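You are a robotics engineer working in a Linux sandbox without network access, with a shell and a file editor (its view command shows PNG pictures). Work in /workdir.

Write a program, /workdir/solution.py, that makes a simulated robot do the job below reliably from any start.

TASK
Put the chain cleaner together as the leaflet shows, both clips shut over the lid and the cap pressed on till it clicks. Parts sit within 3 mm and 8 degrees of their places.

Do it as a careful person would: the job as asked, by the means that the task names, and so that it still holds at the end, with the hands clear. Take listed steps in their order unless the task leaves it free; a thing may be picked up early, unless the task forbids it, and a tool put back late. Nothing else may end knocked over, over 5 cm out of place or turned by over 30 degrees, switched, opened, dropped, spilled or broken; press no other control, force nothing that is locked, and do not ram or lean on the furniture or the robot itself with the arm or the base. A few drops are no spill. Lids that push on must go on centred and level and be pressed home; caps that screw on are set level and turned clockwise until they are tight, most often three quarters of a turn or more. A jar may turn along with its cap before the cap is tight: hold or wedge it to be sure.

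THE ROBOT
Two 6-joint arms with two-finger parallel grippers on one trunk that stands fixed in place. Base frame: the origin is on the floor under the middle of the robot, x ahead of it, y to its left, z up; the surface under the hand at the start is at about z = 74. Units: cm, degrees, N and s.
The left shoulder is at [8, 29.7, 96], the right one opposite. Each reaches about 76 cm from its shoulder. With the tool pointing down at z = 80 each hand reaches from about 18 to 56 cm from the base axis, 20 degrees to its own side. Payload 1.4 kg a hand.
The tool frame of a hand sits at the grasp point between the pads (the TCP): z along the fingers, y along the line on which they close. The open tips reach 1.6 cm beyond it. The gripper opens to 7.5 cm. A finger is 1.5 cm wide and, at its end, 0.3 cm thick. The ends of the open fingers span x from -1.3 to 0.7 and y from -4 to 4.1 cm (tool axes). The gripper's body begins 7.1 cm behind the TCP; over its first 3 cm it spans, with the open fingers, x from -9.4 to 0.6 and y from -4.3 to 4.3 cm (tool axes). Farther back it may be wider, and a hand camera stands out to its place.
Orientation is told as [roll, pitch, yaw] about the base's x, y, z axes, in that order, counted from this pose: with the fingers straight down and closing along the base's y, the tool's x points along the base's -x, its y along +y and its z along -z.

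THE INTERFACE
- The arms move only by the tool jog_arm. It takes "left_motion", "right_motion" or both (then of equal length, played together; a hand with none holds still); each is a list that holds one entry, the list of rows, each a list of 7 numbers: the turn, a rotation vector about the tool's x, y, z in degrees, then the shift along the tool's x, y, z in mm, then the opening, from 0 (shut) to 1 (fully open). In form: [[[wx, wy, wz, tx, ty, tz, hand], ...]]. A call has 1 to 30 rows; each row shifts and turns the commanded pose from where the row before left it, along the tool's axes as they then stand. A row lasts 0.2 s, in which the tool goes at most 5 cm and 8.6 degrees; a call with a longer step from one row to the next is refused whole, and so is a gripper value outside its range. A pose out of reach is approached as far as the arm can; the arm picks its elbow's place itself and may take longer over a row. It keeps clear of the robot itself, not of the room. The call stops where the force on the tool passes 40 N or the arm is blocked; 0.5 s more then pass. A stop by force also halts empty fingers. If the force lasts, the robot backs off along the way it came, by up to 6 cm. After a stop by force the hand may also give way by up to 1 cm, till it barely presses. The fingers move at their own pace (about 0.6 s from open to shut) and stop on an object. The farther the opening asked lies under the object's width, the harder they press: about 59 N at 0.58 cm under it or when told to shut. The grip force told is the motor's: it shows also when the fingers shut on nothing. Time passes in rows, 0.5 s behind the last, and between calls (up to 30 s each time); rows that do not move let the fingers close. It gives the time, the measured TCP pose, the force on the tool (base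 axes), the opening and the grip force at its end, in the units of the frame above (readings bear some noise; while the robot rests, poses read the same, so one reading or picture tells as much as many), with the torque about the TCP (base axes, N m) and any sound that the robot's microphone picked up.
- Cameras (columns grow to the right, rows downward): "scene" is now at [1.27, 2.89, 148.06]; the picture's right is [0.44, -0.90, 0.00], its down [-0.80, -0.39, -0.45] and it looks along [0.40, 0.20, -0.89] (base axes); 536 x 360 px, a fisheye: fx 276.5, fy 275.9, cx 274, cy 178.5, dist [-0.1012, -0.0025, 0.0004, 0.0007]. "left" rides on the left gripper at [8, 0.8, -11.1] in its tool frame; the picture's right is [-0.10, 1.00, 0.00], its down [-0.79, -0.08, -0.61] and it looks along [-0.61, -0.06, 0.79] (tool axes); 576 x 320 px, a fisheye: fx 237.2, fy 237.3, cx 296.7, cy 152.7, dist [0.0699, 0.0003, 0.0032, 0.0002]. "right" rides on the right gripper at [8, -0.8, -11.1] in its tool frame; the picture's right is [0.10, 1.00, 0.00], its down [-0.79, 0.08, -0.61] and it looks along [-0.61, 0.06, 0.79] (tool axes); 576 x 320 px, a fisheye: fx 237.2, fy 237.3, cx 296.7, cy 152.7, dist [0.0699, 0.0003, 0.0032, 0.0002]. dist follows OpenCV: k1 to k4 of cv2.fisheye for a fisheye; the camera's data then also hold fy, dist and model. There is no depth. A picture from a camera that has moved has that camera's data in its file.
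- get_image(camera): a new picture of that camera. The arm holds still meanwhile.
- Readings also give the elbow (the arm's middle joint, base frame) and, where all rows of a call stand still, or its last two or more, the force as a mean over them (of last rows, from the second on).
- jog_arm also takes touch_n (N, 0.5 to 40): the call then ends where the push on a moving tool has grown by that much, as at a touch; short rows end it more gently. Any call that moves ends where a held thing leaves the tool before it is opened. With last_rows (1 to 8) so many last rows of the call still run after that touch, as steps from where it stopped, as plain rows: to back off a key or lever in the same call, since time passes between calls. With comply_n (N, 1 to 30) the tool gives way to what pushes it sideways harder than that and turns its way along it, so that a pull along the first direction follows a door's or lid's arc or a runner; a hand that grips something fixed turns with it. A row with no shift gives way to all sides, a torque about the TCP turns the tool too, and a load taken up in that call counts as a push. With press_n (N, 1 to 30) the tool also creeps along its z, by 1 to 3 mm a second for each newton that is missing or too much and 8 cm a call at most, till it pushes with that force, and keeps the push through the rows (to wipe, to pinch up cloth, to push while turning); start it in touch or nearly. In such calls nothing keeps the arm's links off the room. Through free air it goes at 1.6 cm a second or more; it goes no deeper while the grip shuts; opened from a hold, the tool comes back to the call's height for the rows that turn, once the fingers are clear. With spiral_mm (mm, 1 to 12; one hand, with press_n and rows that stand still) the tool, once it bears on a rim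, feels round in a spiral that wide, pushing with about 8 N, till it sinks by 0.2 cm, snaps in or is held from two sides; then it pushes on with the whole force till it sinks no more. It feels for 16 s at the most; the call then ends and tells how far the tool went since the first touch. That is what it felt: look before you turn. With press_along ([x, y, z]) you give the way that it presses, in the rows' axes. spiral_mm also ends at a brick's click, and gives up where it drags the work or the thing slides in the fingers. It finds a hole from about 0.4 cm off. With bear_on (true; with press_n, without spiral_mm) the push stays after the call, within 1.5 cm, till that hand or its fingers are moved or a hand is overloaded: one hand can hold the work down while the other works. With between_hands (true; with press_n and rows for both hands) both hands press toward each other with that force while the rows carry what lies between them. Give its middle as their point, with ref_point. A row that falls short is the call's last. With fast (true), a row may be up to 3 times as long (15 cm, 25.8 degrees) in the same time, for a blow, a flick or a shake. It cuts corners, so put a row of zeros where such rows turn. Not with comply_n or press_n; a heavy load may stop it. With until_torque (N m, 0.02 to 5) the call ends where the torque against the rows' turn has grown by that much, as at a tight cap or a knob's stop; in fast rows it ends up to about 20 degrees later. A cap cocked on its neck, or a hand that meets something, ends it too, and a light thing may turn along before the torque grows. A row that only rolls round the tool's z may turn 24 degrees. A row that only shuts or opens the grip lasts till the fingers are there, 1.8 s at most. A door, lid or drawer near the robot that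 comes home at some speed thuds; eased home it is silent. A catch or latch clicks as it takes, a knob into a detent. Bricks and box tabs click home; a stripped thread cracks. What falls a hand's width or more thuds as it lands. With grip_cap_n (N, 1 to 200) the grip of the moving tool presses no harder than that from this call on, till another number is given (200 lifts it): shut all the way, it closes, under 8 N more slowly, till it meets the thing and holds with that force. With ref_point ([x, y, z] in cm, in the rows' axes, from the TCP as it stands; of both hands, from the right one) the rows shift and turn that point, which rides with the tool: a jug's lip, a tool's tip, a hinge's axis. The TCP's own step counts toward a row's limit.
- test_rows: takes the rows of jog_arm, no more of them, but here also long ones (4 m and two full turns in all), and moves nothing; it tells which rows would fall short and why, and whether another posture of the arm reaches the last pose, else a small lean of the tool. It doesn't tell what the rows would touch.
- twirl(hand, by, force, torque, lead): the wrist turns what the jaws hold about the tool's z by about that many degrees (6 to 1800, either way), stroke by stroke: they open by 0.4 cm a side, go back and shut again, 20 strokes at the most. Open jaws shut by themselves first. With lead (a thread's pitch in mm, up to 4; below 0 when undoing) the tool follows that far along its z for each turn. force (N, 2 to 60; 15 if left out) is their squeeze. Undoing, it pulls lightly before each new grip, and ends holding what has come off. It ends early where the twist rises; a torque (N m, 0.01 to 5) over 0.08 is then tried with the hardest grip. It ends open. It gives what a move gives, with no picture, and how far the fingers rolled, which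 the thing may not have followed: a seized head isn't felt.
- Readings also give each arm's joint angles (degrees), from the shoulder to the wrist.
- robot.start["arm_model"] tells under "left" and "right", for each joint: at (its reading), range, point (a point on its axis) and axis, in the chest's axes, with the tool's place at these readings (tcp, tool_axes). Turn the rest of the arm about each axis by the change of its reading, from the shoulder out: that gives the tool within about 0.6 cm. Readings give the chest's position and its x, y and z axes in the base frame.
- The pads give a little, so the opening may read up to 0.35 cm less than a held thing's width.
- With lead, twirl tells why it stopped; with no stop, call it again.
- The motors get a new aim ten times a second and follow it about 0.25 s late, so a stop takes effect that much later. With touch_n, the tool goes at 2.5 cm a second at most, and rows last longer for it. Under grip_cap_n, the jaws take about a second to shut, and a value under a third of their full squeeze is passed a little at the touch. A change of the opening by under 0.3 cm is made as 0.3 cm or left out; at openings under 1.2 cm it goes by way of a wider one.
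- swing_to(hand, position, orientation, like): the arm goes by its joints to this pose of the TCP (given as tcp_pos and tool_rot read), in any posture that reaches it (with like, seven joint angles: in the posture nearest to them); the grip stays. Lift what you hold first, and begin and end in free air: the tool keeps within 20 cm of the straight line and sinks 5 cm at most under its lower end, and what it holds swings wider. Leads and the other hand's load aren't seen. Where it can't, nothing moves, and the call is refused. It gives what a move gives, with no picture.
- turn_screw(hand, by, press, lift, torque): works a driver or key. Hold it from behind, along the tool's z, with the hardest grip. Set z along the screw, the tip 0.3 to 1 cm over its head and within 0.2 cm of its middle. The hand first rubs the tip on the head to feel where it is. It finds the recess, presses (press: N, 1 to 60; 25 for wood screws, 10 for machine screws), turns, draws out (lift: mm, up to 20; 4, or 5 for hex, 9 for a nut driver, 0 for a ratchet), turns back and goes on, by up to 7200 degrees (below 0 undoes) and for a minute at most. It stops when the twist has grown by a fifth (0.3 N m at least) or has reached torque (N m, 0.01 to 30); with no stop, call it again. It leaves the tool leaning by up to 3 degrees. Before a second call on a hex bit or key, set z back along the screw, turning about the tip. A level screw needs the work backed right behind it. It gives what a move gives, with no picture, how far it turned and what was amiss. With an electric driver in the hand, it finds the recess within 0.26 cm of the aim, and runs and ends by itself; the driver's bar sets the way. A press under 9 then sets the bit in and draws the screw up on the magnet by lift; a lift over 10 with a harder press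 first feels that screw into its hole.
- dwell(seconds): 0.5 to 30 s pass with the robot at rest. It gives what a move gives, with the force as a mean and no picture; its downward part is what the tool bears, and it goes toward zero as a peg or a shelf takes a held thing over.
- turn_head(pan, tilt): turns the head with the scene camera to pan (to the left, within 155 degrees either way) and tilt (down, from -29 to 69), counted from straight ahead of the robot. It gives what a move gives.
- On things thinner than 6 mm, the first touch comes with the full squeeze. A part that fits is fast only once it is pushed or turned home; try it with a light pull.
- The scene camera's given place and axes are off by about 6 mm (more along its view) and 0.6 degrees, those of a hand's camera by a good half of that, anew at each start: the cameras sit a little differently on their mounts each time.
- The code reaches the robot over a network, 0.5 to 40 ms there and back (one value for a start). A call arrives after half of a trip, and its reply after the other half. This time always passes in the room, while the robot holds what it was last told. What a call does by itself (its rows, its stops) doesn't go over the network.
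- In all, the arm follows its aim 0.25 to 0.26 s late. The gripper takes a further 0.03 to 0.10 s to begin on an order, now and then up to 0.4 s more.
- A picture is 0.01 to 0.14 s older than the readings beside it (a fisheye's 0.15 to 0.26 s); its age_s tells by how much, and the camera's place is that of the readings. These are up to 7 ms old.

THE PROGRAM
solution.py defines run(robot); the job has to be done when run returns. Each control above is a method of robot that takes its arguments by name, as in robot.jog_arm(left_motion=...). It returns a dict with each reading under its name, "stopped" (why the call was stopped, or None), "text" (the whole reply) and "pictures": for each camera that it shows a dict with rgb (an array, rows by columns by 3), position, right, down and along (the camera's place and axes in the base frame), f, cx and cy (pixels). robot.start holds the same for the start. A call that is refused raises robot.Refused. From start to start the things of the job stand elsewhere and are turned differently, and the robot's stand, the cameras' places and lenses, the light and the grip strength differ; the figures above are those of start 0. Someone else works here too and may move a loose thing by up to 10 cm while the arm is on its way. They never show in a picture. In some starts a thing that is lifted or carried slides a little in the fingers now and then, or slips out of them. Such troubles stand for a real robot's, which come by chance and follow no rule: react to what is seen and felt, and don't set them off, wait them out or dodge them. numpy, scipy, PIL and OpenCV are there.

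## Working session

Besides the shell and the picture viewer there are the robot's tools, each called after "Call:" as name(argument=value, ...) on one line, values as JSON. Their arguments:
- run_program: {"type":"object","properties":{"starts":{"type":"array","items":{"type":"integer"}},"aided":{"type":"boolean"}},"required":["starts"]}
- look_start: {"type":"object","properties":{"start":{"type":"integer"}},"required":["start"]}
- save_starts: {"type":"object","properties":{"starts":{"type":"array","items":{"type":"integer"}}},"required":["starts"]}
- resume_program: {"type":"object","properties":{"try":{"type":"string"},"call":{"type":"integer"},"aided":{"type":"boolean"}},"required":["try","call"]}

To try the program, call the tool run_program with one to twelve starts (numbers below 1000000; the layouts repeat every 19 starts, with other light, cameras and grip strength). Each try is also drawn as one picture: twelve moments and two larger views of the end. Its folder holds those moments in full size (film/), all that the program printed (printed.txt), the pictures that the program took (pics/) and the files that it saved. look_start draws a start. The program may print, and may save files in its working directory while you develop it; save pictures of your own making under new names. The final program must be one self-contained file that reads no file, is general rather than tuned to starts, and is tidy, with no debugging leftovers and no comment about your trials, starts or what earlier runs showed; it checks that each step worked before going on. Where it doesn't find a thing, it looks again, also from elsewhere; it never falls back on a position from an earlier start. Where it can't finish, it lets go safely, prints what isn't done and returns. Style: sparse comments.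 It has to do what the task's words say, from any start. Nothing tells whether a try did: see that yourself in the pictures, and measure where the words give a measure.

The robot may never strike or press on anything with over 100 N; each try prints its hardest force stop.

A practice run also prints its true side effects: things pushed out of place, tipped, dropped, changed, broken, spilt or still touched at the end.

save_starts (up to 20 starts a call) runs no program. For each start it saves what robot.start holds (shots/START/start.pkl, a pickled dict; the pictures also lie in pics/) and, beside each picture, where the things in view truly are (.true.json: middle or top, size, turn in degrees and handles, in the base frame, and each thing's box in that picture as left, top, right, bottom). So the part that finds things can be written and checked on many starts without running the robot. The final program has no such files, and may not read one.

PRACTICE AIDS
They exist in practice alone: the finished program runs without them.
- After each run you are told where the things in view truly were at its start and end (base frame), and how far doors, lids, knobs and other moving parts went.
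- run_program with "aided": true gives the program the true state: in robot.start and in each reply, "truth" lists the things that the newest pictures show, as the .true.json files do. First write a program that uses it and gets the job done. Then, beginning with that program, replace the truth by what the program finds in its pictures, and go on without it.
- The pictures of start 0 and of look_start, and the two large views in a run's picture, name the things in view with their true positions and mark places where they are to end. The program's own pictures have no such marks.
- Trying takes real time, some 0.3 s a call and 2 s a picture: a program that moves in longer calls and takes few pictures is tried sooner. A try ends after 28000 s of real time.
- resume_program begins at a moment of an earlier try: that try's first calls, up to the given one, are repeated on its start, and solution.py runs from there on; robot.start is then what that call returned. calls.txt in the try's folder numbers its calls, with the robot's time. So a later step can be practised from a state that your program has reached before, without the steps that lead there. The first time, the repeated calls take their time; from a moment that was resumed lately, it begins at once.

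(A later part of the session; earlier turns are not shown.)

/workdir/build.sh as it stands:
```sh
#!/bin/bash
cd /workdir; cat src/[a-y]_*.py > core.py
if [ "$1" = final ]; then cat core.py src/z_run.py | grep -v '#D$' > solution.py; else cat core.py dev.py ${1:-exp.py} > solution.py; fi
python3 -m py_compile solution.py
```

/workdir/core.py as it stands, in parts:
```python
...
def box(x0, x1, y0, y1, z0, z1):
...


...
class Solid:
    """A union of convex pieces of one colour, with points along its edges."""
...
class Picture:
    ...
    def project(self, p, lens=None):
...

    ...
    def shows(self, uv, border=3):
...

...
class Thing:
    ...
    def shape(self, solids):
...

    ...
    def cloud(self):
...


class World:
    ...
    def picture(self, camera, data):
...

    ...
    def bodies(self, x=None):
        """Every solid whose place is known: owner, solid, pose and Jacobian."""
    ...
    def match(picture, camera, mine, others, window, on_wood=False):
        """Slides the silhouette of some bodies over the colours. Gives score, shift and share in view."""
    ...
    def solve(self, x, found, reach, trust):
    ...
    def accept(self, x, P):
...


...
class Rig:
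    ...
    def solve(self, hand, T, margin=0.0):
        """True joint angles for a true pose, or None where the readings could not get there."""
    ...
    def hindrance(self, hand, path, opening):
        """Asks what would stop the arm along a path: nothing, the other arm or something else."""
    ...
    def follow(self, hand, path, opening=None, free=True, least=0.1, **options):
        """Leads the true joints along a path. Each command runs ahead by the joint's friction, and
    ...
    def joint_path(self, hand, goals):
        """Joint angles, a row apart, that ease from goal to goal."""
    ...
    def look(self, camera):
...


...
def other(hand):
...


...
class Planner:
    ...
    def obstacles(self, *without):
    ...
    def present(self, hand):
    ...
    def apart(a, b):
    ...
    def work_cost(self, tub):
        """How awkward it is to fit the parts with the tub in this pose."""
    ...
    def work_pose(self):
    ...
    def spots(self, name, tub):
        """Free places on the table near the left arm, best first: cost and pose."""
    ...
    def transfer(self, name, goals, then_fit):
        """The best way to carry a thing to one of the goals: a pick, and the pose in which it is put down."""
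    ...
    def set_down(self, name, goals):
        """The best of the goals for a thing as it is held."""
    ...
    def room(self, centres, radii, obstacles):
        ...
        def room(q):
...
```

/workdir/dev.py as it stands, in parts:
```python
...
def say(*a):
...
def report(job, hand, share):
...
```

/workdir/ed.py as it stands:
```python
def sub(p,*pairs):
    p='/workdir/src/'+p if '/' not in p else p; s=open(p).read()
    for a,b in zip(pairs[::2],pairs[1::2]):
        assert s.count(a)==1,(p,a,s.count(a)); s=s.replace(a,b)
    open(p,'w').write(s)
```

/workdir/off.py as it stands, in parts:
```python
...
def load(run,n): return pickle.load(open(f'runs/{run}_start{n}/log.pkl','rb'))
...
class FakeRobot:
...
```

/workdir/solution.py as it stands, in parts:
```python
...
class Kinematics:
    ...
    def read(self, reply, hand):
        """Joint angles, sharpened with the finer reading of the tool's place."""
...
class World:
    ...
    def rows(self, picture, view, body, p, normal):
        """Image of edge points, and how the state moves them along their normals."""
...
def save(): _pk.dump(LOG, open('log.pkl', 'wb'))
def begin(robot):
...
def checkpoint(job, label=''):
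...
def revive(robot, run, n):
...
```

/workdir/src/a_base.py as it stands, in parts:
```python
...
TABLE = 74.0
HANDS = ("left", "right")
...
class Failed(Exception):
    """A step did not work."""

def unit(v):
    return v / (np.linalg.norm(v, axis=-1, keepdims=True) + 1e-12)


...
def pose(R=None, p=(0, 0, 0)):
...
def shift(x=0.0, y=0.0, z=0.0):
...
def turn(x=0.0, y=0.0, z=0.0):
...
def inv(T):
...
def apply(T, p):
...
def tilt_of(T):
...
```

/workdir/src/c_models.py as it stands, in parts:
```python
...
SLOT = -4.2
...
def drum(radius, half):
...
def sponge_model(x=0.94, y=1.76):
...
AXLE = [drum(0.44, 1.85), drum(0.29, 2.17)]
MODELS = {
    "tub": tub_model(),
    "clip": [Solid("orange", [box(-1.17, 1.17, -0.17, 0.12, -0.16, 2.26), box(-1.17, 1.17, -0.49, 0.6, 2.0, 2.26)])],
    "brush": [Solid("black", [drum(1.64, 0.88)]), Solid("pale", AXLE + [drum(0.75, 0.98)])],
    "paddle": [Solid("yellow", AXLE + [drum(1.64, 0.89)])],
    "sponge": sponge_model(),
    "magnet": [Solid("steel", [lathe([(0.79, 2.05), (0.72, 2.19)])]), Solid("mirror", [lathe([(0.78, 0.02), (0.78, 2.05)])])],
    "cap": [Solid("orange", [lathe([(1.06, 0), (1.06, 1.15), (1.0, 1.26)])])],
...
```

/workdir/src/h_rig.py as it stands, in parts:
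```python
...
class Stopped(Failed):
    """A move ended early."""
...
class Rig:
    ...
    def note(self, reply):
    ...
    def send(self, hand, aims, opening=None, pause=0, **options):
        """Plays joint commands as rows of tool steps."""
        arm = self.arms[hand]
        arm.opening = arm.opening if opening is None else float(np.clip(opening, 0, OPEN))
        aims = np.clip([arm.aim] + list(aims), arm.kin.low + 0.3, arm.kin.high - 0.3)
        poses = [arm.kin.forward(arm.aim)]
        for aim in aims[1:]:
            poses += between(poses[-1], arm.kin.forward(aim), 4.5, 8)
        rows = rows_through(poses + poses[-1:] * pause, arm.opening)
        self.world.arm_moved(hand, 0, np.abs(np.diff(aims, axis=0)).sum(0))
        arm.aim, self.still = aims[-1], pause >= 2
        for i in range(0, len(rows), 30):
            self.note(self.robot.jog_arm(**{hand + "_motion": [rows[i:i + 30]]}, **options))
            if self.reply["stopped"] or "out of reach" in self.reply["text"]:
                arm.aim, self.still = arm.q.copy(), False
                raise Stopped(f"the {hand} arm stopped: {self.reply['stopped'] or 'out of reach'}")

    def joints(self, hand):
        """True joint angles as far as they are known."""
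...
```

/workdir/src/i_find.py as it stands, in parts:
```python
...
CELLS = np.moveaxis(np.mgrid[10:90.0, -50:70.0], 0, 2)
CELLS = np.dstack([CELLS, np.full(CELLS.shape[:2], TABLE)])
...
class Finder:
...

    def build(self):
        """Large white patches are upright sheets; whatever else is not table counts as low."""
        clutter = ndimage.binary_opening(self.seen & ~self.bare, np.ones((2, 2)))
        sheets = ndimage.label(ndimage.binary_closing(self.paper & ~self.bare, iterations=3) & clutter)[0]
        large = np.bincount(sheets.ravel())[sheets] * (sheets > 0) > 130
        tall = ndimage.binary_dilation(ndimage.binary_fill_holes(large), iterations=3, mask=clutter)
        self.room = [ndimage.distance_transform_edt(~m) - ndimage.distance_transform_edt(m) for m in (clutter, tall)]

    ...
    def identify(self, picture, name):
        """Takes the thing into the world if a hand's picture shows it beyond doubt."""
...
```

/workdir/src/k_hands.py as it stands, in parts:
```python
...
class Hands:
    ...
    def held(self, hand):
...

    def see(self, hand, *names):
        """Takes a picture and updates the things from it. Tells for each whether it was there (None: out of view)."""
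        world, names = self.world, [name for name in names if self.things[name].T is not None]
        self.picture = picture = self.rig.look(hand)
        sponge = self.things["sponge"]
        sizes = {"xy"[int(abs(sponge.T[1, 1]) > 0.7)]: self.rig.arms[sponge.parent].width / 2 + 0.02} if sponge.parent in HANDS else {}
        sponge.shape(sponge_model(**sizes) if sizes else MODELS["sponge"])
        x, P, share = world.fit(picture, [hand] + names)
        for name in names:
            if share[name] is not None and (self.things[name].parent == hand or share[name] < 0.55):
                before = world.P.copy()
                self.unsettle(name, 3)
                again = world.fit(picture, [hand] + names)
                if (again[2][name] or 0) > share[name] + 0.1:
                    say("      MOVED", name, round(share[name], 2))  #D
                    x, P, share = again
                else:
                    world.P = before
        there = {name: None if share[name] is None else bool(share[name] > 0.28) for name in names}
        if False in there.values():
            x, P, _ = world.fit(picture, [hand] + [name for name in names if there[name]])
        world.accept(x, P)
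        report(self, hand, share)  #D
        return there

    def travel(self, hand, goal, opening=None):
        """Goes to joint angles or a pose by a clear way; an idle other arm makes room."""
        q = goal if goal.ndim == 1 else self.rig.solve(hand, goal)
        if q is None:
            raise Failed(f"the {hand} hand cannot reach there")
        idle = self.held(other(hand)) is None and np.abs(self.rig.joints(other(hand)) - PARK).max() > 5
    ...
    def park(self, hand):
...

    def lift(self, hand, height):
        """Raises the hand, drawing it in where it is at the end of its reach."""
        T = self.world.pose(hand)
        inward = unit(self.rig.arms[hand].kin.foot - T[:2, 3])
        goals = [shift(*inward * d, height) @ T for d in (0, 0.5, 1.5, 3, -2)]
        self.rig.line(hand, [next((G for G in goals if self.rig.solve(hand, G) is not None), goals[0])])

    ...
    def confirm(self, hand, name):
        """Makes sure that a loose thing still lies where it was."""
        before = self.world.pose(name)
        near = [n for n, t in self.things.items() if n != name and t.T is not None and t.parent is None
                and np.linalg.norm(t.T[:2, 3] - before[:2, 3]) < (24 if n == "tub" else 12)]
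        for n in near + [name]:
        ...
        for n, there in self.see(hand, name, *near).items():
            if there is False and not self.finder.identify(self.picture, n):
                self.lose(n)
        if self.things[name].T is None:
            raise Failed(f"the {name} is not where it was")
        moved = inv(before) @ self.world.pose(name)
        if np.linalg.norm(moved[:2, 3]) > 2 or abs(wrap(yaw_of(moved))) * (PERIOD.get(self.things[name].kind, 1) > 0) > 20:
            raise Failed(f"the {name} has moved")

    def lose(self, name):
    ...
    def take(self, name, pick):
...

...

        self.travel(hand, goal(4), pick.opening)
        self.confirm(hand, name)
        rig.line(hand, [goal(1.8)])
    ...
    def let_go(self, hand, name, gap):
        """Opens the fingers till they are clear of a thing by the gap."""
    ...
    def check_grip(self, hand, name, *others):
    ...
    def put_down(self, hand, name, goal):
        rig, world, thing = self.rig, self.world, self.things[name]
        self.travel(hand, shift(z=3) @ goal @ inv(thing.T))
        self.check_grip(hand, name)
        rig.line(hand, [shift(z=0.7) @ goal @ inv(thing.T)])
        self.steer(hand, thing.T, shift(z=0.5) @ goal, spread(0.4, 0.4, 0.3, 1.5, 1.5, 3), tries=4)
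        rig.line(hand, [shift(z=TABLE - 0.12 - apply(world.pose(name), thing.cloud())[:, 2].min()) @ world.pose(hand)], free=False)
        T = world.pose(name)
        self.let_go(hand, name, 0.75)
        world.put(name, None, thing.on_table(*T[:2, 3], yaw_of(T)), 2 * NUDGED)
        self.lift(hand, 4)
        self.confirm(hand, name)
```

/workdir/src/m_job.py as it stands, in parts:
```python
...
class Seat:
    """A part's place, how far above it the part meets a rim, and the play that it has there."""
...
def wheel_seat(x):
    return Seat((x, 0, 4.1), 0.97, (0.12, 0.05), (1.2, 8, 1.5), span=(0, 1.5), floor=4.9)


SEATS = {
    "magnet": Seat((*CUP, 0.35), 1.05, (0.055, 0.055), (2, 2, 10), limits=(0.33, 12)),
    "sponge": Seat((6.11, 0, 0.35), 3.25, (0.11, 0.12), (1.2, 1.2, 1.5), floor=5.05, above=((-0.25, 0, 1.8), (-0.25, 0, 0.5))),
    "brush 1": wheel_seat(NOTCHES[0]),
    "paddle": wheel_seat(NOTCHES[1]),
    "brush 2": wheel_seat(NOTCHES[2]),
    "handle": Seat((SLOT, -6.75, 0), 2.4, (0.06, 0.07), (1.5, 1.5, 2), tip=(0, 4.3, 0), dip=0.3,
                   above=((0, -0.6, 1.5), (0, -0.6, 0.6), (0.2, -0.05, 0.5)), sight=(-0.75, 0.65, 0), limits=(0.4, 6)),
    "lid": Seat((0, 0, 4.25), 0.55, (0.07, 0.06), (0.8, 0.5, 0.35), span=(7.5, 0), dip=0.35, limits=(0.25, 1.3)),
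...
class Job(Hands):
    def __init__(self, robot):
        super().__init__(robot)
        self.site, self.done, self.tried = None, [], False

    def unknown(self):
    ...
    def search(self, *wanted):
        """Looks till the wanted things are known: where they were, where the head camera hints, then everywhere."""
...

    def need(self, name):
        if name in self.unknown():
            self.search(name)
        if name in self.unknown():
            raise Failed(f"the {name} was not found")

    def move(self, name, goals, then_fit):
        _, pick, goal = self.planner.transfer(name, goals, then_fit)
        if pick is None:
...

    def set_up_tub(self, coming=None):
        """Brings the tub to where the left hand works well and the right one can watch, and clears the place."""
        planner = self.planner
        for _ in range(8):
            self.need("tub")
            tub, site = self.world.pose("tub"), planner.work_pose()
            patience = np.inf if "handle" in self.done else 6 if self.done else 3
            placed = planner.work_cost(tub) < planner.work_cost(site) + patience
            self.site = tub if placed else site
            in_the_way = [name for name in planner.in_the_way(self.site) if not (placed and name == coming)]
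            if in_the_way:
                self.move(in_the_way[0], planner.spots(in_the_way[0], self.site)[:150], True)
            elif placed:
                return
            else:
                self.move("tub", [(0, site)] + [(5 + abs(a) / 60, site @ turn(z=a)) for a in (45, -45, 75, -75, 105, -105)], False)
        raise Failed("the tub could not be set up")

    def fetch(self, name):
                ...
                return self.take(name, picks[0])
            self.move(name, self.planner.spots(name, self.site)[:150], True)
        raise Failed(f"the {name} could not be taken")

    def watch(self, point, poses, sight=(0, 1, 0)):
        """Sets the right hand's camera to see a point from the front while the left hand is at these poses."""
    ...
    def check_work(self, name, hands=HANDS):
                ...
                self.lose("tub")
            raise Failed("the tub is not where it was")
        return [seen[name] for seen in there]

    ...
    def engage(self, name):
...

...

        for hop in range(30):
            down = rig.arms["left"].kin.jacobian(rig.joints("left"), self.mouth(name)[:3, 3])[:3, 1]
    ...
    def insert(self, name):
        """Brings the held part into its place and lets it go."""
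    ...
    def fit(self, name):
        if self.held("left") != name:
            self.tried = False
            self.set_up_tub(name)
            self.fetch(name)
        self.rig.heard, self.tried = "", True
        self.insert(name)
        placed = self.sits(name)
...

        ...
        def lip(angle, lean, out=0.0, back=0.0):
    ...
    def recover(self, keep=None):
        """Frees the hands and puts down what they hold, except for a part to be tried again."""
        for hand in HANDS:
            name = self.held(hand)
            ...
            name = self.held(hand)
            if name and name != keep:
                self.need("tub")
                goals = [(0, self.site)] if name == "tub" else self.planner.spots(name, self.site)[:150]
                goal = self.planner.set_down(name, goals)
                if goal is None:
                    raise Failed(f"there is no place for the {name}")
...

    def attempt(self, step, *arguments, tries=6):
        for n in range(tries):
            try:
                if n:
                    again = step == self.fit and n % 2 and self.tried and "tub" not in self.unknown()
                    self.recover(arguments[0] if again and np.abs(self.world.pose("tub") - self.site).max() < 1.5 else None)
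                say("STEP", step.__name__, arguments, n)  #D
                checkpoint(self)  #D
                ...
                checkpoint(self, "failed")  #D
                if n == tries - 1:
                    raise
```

View /workdir/tmp/s.png

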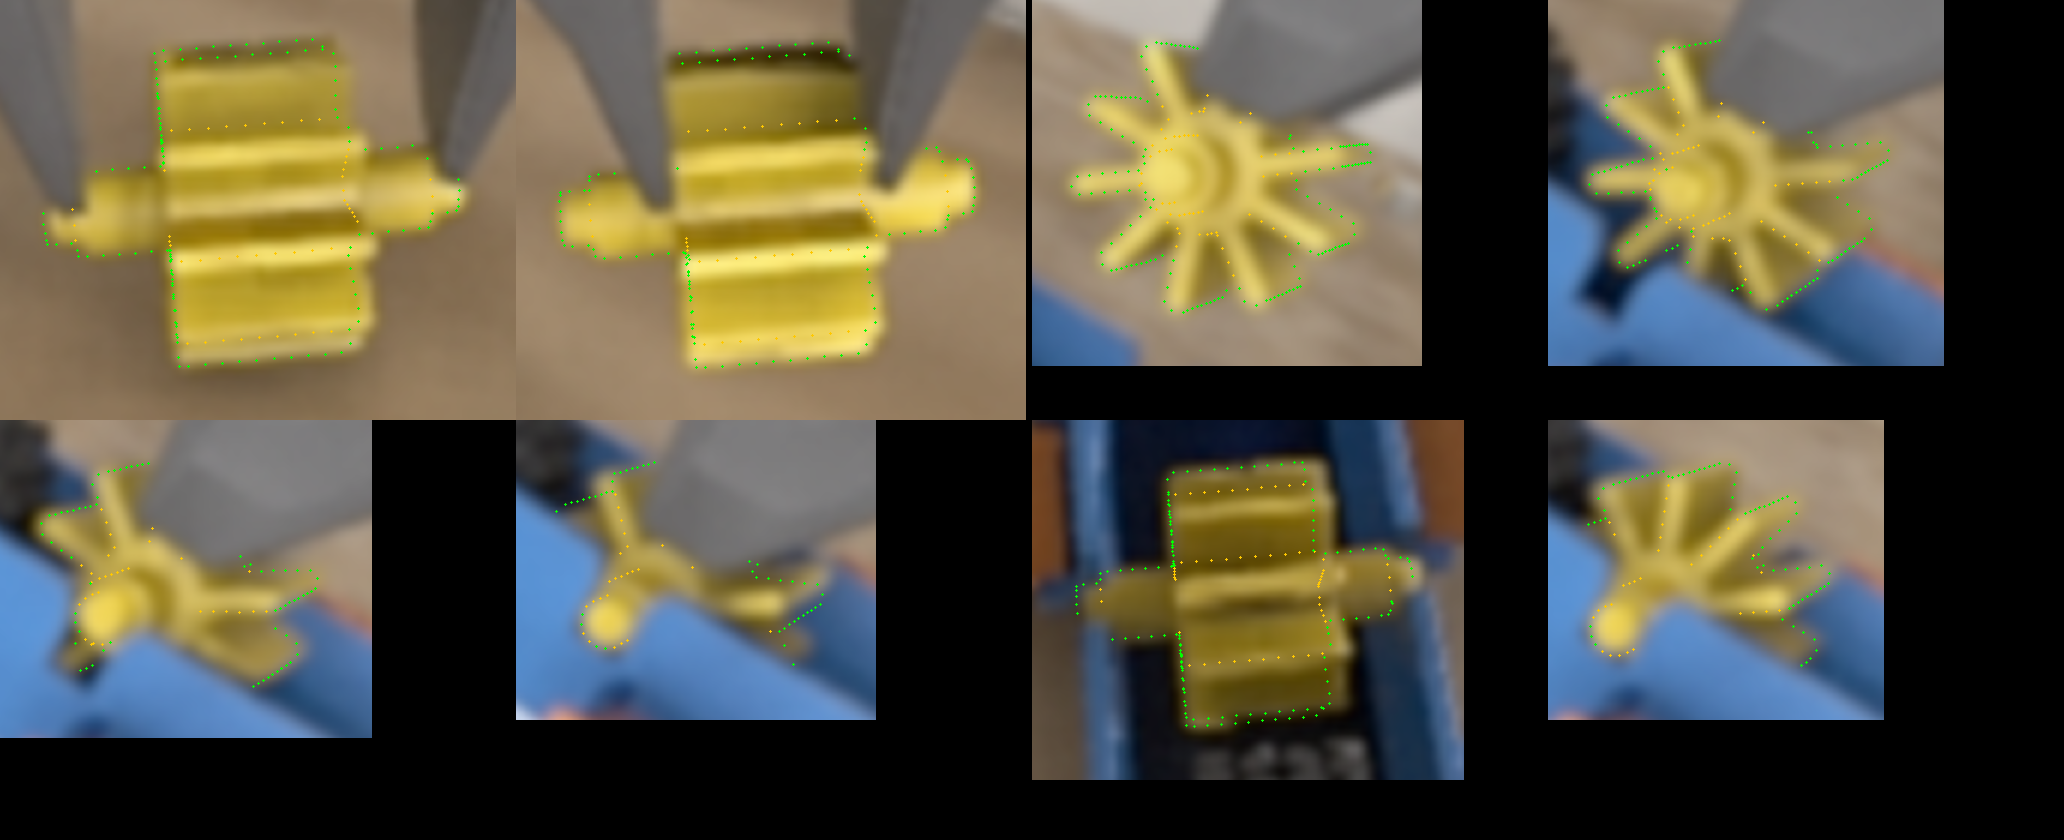

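```bash
cd /workdir && export OMP_NUM_THREADS=1 OPENBLAS_NUM_THREADS=1 && cp -r src src_027 && cat > tmp/e1.py <<'E'
import sys; sys.path.insert(0,'/workdir')
from ed import sub
sub('c_models.py','''    "sponge": sponge_model(),
''','''    "blades": [Solid("yellow", AXLE + [drum(0.72, 0.95)] + [apply(turn(y=a), box(-1.66, 1.66, -0.9, 0.9, -0.11, 0.11))
                                                           for a in range(0, 180, 36)])],
    "sponge": sponge_model(),
''')
sub('k_hands.py','''    def see(self, hand, *names):
        """Takes a picture and updates the things from it. Tells for each whether it was there (None: out of view)."""
        world, names = self.world, [name for name in names if self.things[name].T is not None]
        self.picture = picture = self.rig.look(hand)
        sponge = self.things["sponge"]
        sizes = {"xy"[int(abs(sponge.T[1, 1]) > 0.7)]: self.rig.arms[sponge.parent].width / 2 + 0.02} if sponge.parent in HANDS else {}
        sponge.shape(sponge_model(**sizes) if sizes else MODELS["sponge"])
        x, P, share = world.fit(picture, [hand] + names)
''','''    def reshape(self, picture, names):
        """The sponge is as narrow as the grip makes it; the paddle shows its blades from the side."""
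        world, sponge, paddle = self.world, self.things["sponge"], self.things["paddle"]
        sizes = {"xy"[int(abs(sponge.T[1, 1]) > 0.7)]: self.rig.arms[sponge.parent].width / 2 + 0.02} if sponge.parent in HANDS else {}
        sponge.shape(sponge_model(**sizes) if sizes else MODELS["sponge"])
        paddle.shape(MODELS["paddle"])
        if "paddle" in names:
            T, camera, blades = world.pose("paddle"), world.camera(picture)[0], MODELS["blades"][0]
            if abs(unit(apply(inv(T), camera[:3, 3]))[1]) > 0.6:
                others = [b for b in world.bodies() if b[0] != "paddle"]
                phase = max(range(0, 36, 3), key=lambda a: world.match(picture, camera, [(None, blades, T @ turn(y=a), None)], others, 3)[0])
                paddle.solids = [(blades, turn(y=phase))]

    def see(self, hand, *names):
        """Takes a picture and updates the things from it. Tells for each whether it was there (None: out of view)."""
        world, names = self.world, [name for name in names if self.things[name].T is not None]
        self.picture = picture = self.rig.look(hand)
        self.reshape(picture, names)
        x, P, share = world.fit(picture, [hand] + names)
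''','''                if (again[2][name] or 0) > share[name] + 0.1:''','''                if (again[2][name] or 0) > max(share[name] + 0.1, 0.48):''',
'''        world.accept(x, P)
        report(self, hand, share)  #D
        return there
''','''        world.accept(x, P)
        report(self, hand, share)  #D
        self.things["paddle"].shape(MODELS["paddle"])
        return there

    def in_view(self, name):
        T = inv(self.world.camera(self.picture)[0]) @ self.world.pose(name)
        return self.picture.shows(self.picture.project(apply(T, self.things[name].cloud())), 8).all()
''',
'''        paddle.shape(MODELS["paddle"])
        if "paddle" in names:''','''        if "paddle" in names:''',
'''            if there is False and not self.finder.identify(self.picture, n):
                self.lose(n)''','''            if there is False and (n == name or self.in_view(n)) and not self.finder.identify(self.picture, n):
                self.lose(n)''',
'''            raise Failed(f"the {name} has moved")''','''            raise Moved(f"the {name} has moved")''',
'''            raise Failed(f"the {name} is not where it was")''','''            raise Moved(f"the {name} is not where it was")''',
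'''        self.travel(hand, goal(4), pick.opening)
''','''        self.park(other(hand))
        self.travel(hand, goal(4), pick.opening)
''','''        self.travel(hand, shift(z=3) @ goal @ inv(thing.T))
        self.check_grip(hand, name)
''','''        self.park(other(hand))
        self.travel(hand, shift(z=3) @ goal @ inv(thing.T))
        self.check_grip(hand, name)
''','''        T = world.pose(name)
        self.let_go(hand, name, 0.75)''','''        T = world.pose(name)
        say("    set down", round(apply(T, thing.cloud())[:, 2].min() - TABLE, 2), round(tilt_of(T), 1))  #D
        if apply(T, thing.cloud())[:, 2].min() > TABLE + 0.7:
            self.finder.block(apply(T, thing.cloud()))
            raise Failed(f"something lies under the {name}")
        self.let_go(hand, name, 0.75)''',
'''    def lift(self, hand, height):''','''    def separate(self):
        """Draws the arms apart where they have come too near each other."""
        rig, planner = self.rig, self.planner
        for hand in sorted(HANDS, key=lambda h: -self.world.pose(h)[2, 3]):
            partner, ways = planner.present(other(hand)), []
            if planner.apart(planner.present(hand), partner) > 1.8:
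                return
            for x, y in np.mgrid[-4:5:4, -4:5:4].reshape(2, -1).T:
                q = rig.solve(hand, shift(x, y, 3) @ self.world.pose(hand))
                if q is not None and rig.hindrance(hand, rig.joint_path(hand, [q]), rig.arms[hand].width) is None:
                    balls = planner.balls(hand, q, rig.arms[hand].width)
                    ways.append((planner.apart(balls, partner) + 3 * min(0, planner.room(*balls, planner.obstacles(hand))), q))
            if ways and (self.world.pose(hand)[2, 3] > TABLE + 9 or self.held(hand) is None):
                rig.follow(hand, rig.joint_path(hand, [max(ways, key=lambda w: w[0])[1]]))

    def lift(self, hand, height):''')
sub('a_base.py','''def unit(v):''','''class Moved(Failed):
    """A thing is no longer where it was."""


def unit(v):''')
sub('i_find.py','''    def build(self):''','''    def block(self, points):
        """Marks the table under some points as taken."""
        near = np.linalg.norm(CELLS[:, :, None, :2] - points[::3, :2], axis=3).min(2) < 1.5
        self.seen, self.bare = self.seen | near, self.bare & ~near
        self.build()

    def build(self):''')
sub('m_job.py','''    "handle": Seat((SLOT, -6.75, 0), 2.4,''','''    "handle": Seat((SLOT - 0.07, -6.75, 0.2), 2.42,''','''limits=(0.4, 6)),''','''limits=(0.3, 6)),''',
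'''span=(0, 1.5), floor=4.9)''','''span=(0, 1.5), floor=4.9, limits=(0.3, 10))''',
'''        self.site, self.done, self.tried = None, [], False''','''        self.site, self.done = None, []''',
'''    def need(self, name):
        if name in self.unknown():
            self.search(name)
''','''    def need(self, name):
        """Finds a thing, and whatever else has gone from its place, so that nothing is set on it."""
        lost = [n for n in self.unknown() if n == name or self.things[n].last is not None]
        self.search(*lost)
        for n in lost:
            self.things[n].last = None
''',
'''    def set_up_tub(self, coming=None):
        """Brings the tub to where the left hand works well and the right one can watch, and clears the place."""
        planner = self.planner
        for _ in range(8):
            self.need("tub")
            tub, site = self.world.pose("tub"), planner.work_pose()
            patience = np.inf if "handle" in self.done else 6 if self.done else 3
            placed = planner.work_cost(tub) < planner.work_cost(site) + patience
            self.site = tub if placed else site
            in_the_way = [name for name in planner.in_the_way(self.site) if not (placed and name == coming)]
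            if in_the_way:
                self.move(in_the_way[0], planner.spots(in_the_way[0], self.site)[:150], True)
            elif placed:
                return
            else:
                self.move("tub", [(0, site)] + [(5 + abs(a) / 60, site @ turn(z=a)) for a in (45, -45, 75, -75, 105, -105)], False)
        raise Failed("the tub could not be set up")
''','''    def misplaced(self, coming=None):
        """Chooses the site for the work, where the left hand works well and the right one can watch.
        Gives the things to be moved for it."""
        self.need("tub")
        tub, site = self.world.pose("tub"), self.planner.work_pose()
        patience = np.inf if "handle" in self.done else 6 if self.done else 3
        placed = self.things["tub"].parent is None and self.planner.work_cost(tub) < self.planner.work_cost(site) + patience
        self.site = tub if placed else site
        return [name for name in self.planner.in_the_way(self.site) if not (placed and name == coming)] + ["tub"] * (not placed)

    def goals(self, name):
        if name == "tub":
            return [(0, self.site)] + [(5 + abs(a) / 60, self.site @ turn(z=a)) for a in (45, -45, 75, -75, 105, -105)]
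        return self.planner.spots(name, self.site)[:150]

    def set_up_tub(self, coming):
        for _ in range(8):
            names = self.misplaced(coming)
            if not names:
                return
            self.move(names[0])
        raise Failed("the tub could not be set up")
''',
'''    def move(self, name, goals, then_fit):
        _, pick, goal = self.planner.transfer(name, goals, then_fit)''','''    def move(self, name):
        _, pick, goal = self.planner.transfer(name, self.goals(name), name != "tub")''',
'''            self.move(name, self.planner.spots(name, self.site)[:150], True)''','''            self.move(name)''',
'''            raise Failed("the tub is not where it was")''','''            raise Moved("the tub is not where it was")''',
'''        for hop in range(30):''','''        for hop in range(12):''',
'''            self.tried = False
''','','''        self.rig.heard, self.tried = "", True
''','''        self.rig.heard = ""
''','''        self.need("tub")
        self.travel("left", lip(80''','''        self.need("tub")
        self.park("right")
        self.travel("left", lip(80''',
'''        """Frees the hands and puts down what they hold, except for a part to be tried again."""
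''','''        """Frees the hands and puts down what they hold, except for a part to be kept for another try."""
        self.separate()
''',
'''            if name and name != keep:
                self.need("tub")
                goals = [(0, self.site)] if name == "tub" else self.planner.spots(name, self.site)[:150]
                goal = self.planner.set_down(name, goals)
''','''            if name and (self.misplaced() or (hand, name) != ("left", keep)):
                goal = self.planner.set_down(name, self.goals(name))
''',
'''        for n in range(tries):
            try:
                if n:
                    again = step == self.fit and n % 2 and self.tried and "tub" not in self.unknown()
                    self.recover(arguments[0] if again and np.abs(self.world.pose("tub") - self.site).max() < 1.5 else None)
''','''        keep = None
        for n in range(tries):
            try:
                if n:
                    self.recover(keep)
''','''                if n == tries - 1:
                    raise''','''                keep = arguments[0] if isinstance(reason, Moved) and self.inserting else None
                if n == tries - 1:
                    raise''')
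sub('m_job.py','''isinstance(reason, Moved) and self.inserting else None''','''isinstance(reason, Moved) and step == self.fit else None''')
E
python3 tmp/e1.py && grep -n "entry" src/m_job.py | head
```

```text
8:    def __init__(self, place, entry, play, turns, base="tub", tip=(0, 0, 0), span=(0, 0), floor=0.0, dip=0.45,
10:        self.place, self.entry, self.play, self.base = shift(*place), entry, np.array(play), base
176:        return self.world.pose(seat.base) @ shift(z=seat.entry) @ seat.place @ seat.tip
225:            left = min(height + seat.entry, tips)
226:            say("    DOWN", push, round(height + seat.entry, 2), round(tips, 2), self.rig.reply["left_ft_force"])  #D
250:        self.watch(self.mouth(name)[:3, 3], [tool(0, 0, z) for z in (0, -seat.entry, 3)], seat.sight)
```

```bash
cd /workdir && export OMP_NUM_THREADS=1 OPENBLAS_NUM_THREADS=1 && cat > tmp/e2.py <<'E'
import sys; sys.path.insert(0,'/workdir')
from ed import sub
s=open('/workdir/src/m_job.py').read()
i=s.index('    def attempt(self')
s=s[:i]+'''    def attempt(self, step, *arguments, tries=7):
        keep = None
        for n in range(tries):
            try:
                if n:
                    self.recover(keep)
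                say("STEP", step.__name__, arguments, n)  #D
                checkpoint(self)  #D
                return step(*arguments)
            except Failed as reason:
                say("  FAILED", reason)  #D
                checkpoint(self, "failed")  #D
                keep = arguments[0] if isinstance(reason, Moved) and step == self.fit else None
                if n == tries - 1:
                    raise

    def withdraw(self):
        self.recover(None)
        for hand in HANDS:
            self.park(hand)

    def assemble(self):
        """Does the steps in the leaflet's order. Gives those that are not done, and why."""
        steps = {name: (self.fit, name) for name in SEATS if name != "cap"}
        steps.update({"back clip": (self.shut_clip, 1), "front clip": (self.shut_clip, -1), "cap": (self.fit, "cap")})
        try:
            self.attempt(self.prepare, tries=3)
            for name, step in steps.items():
                self.attempt(*step)
                self.done.append(name)
        except Failed as reason:
            return [name for name in steps if name not in self.done], reason
        return [], None
'''
open('/workdir/src/m_job.py','w').write(s)
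sub('h_rig.py','''            self.note(self.robot.jog_arm(**{hand + "_motion": [rows[i:i + 30]]}, **options))
''','''            try:
                self.note(self.robot.jog_arm(**{hand + "_motion": [rows[i:i + 30]]}, **options))
            except self.robot.Refused as reason:
                arm.aim = before if i == 0 else arm.q.copy()
                raise Stopped(f"a move of the {hand} arm was refused: {reason}")
''','''        arm.aim, self.still = aims[-1], pause >= 2
''','''        before, arm.aim, self.still = arm.aim, aims[-1], pause >= 2
''')
E
python3 tmp/e2.py; cat > src/z_run.py <<'E'


def run(robot):
    job = Job(robot)
    left_over, reason = job.assemble()
    try:
        job.attempt(job.withdraw, tries=3)
    except Failed as problem:
        print(f"The hands could not be cleared: {problem}.")
    if left_over:
        print(f"Not done: {', '.join(left_over)} ({reason}).")
E
cat > exp.py <<'E'
def run(robot):
    job=begin(robot); t0=_time.process_time(); w0=_time.time()
    try:
        left_over, reason = job.assemble()
        job.attempt(job.withdraw, tries=3)
        say('ALL DONE' if not left_over else f'NOT DONE {left_over} {reason}')
    except Exception: say(_tb.format_exc())
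    say('cpu',round(_time.process_time()-t0),'wall',round(_time.time()-w0),'calls',job.rig.robot.n)
    save()
E
./build.sh && python3 -m pyflakes solution.py 2>/dev/null | head; cat > tmp/t.py <<'E'
import sys; sys.path.insert(0,'/workdir')
import solution as S, pickle, numpy as np
from off import FakeRobot, load
r=FakeRobot(3); r.Refused=Exception
ck=pickle.load(open('/workdir/runs/027_start3/check.pkl','rb')); print(sorted(ck))
job=S.revive(r,'027_start3',sorted(ck)[6])
print(job.misplaced(), job.done)
job.finder.block(S.apply(job.world.pose('tub'),job.things['tub'].cloud()))
job.rig.hindrance=lambda *a:None
job.separate()
E
python3 tmp/t.py
```

```text
[0, 45, 105, 139, 180, 213, 226, 262, 265, 267, 285, 321, 322, 340, 393, 395, 418, 431, 456, 470, 525, 535, 538, 591, 651, 671, 697, 707]
[] ['magnet', 'sponge']
```

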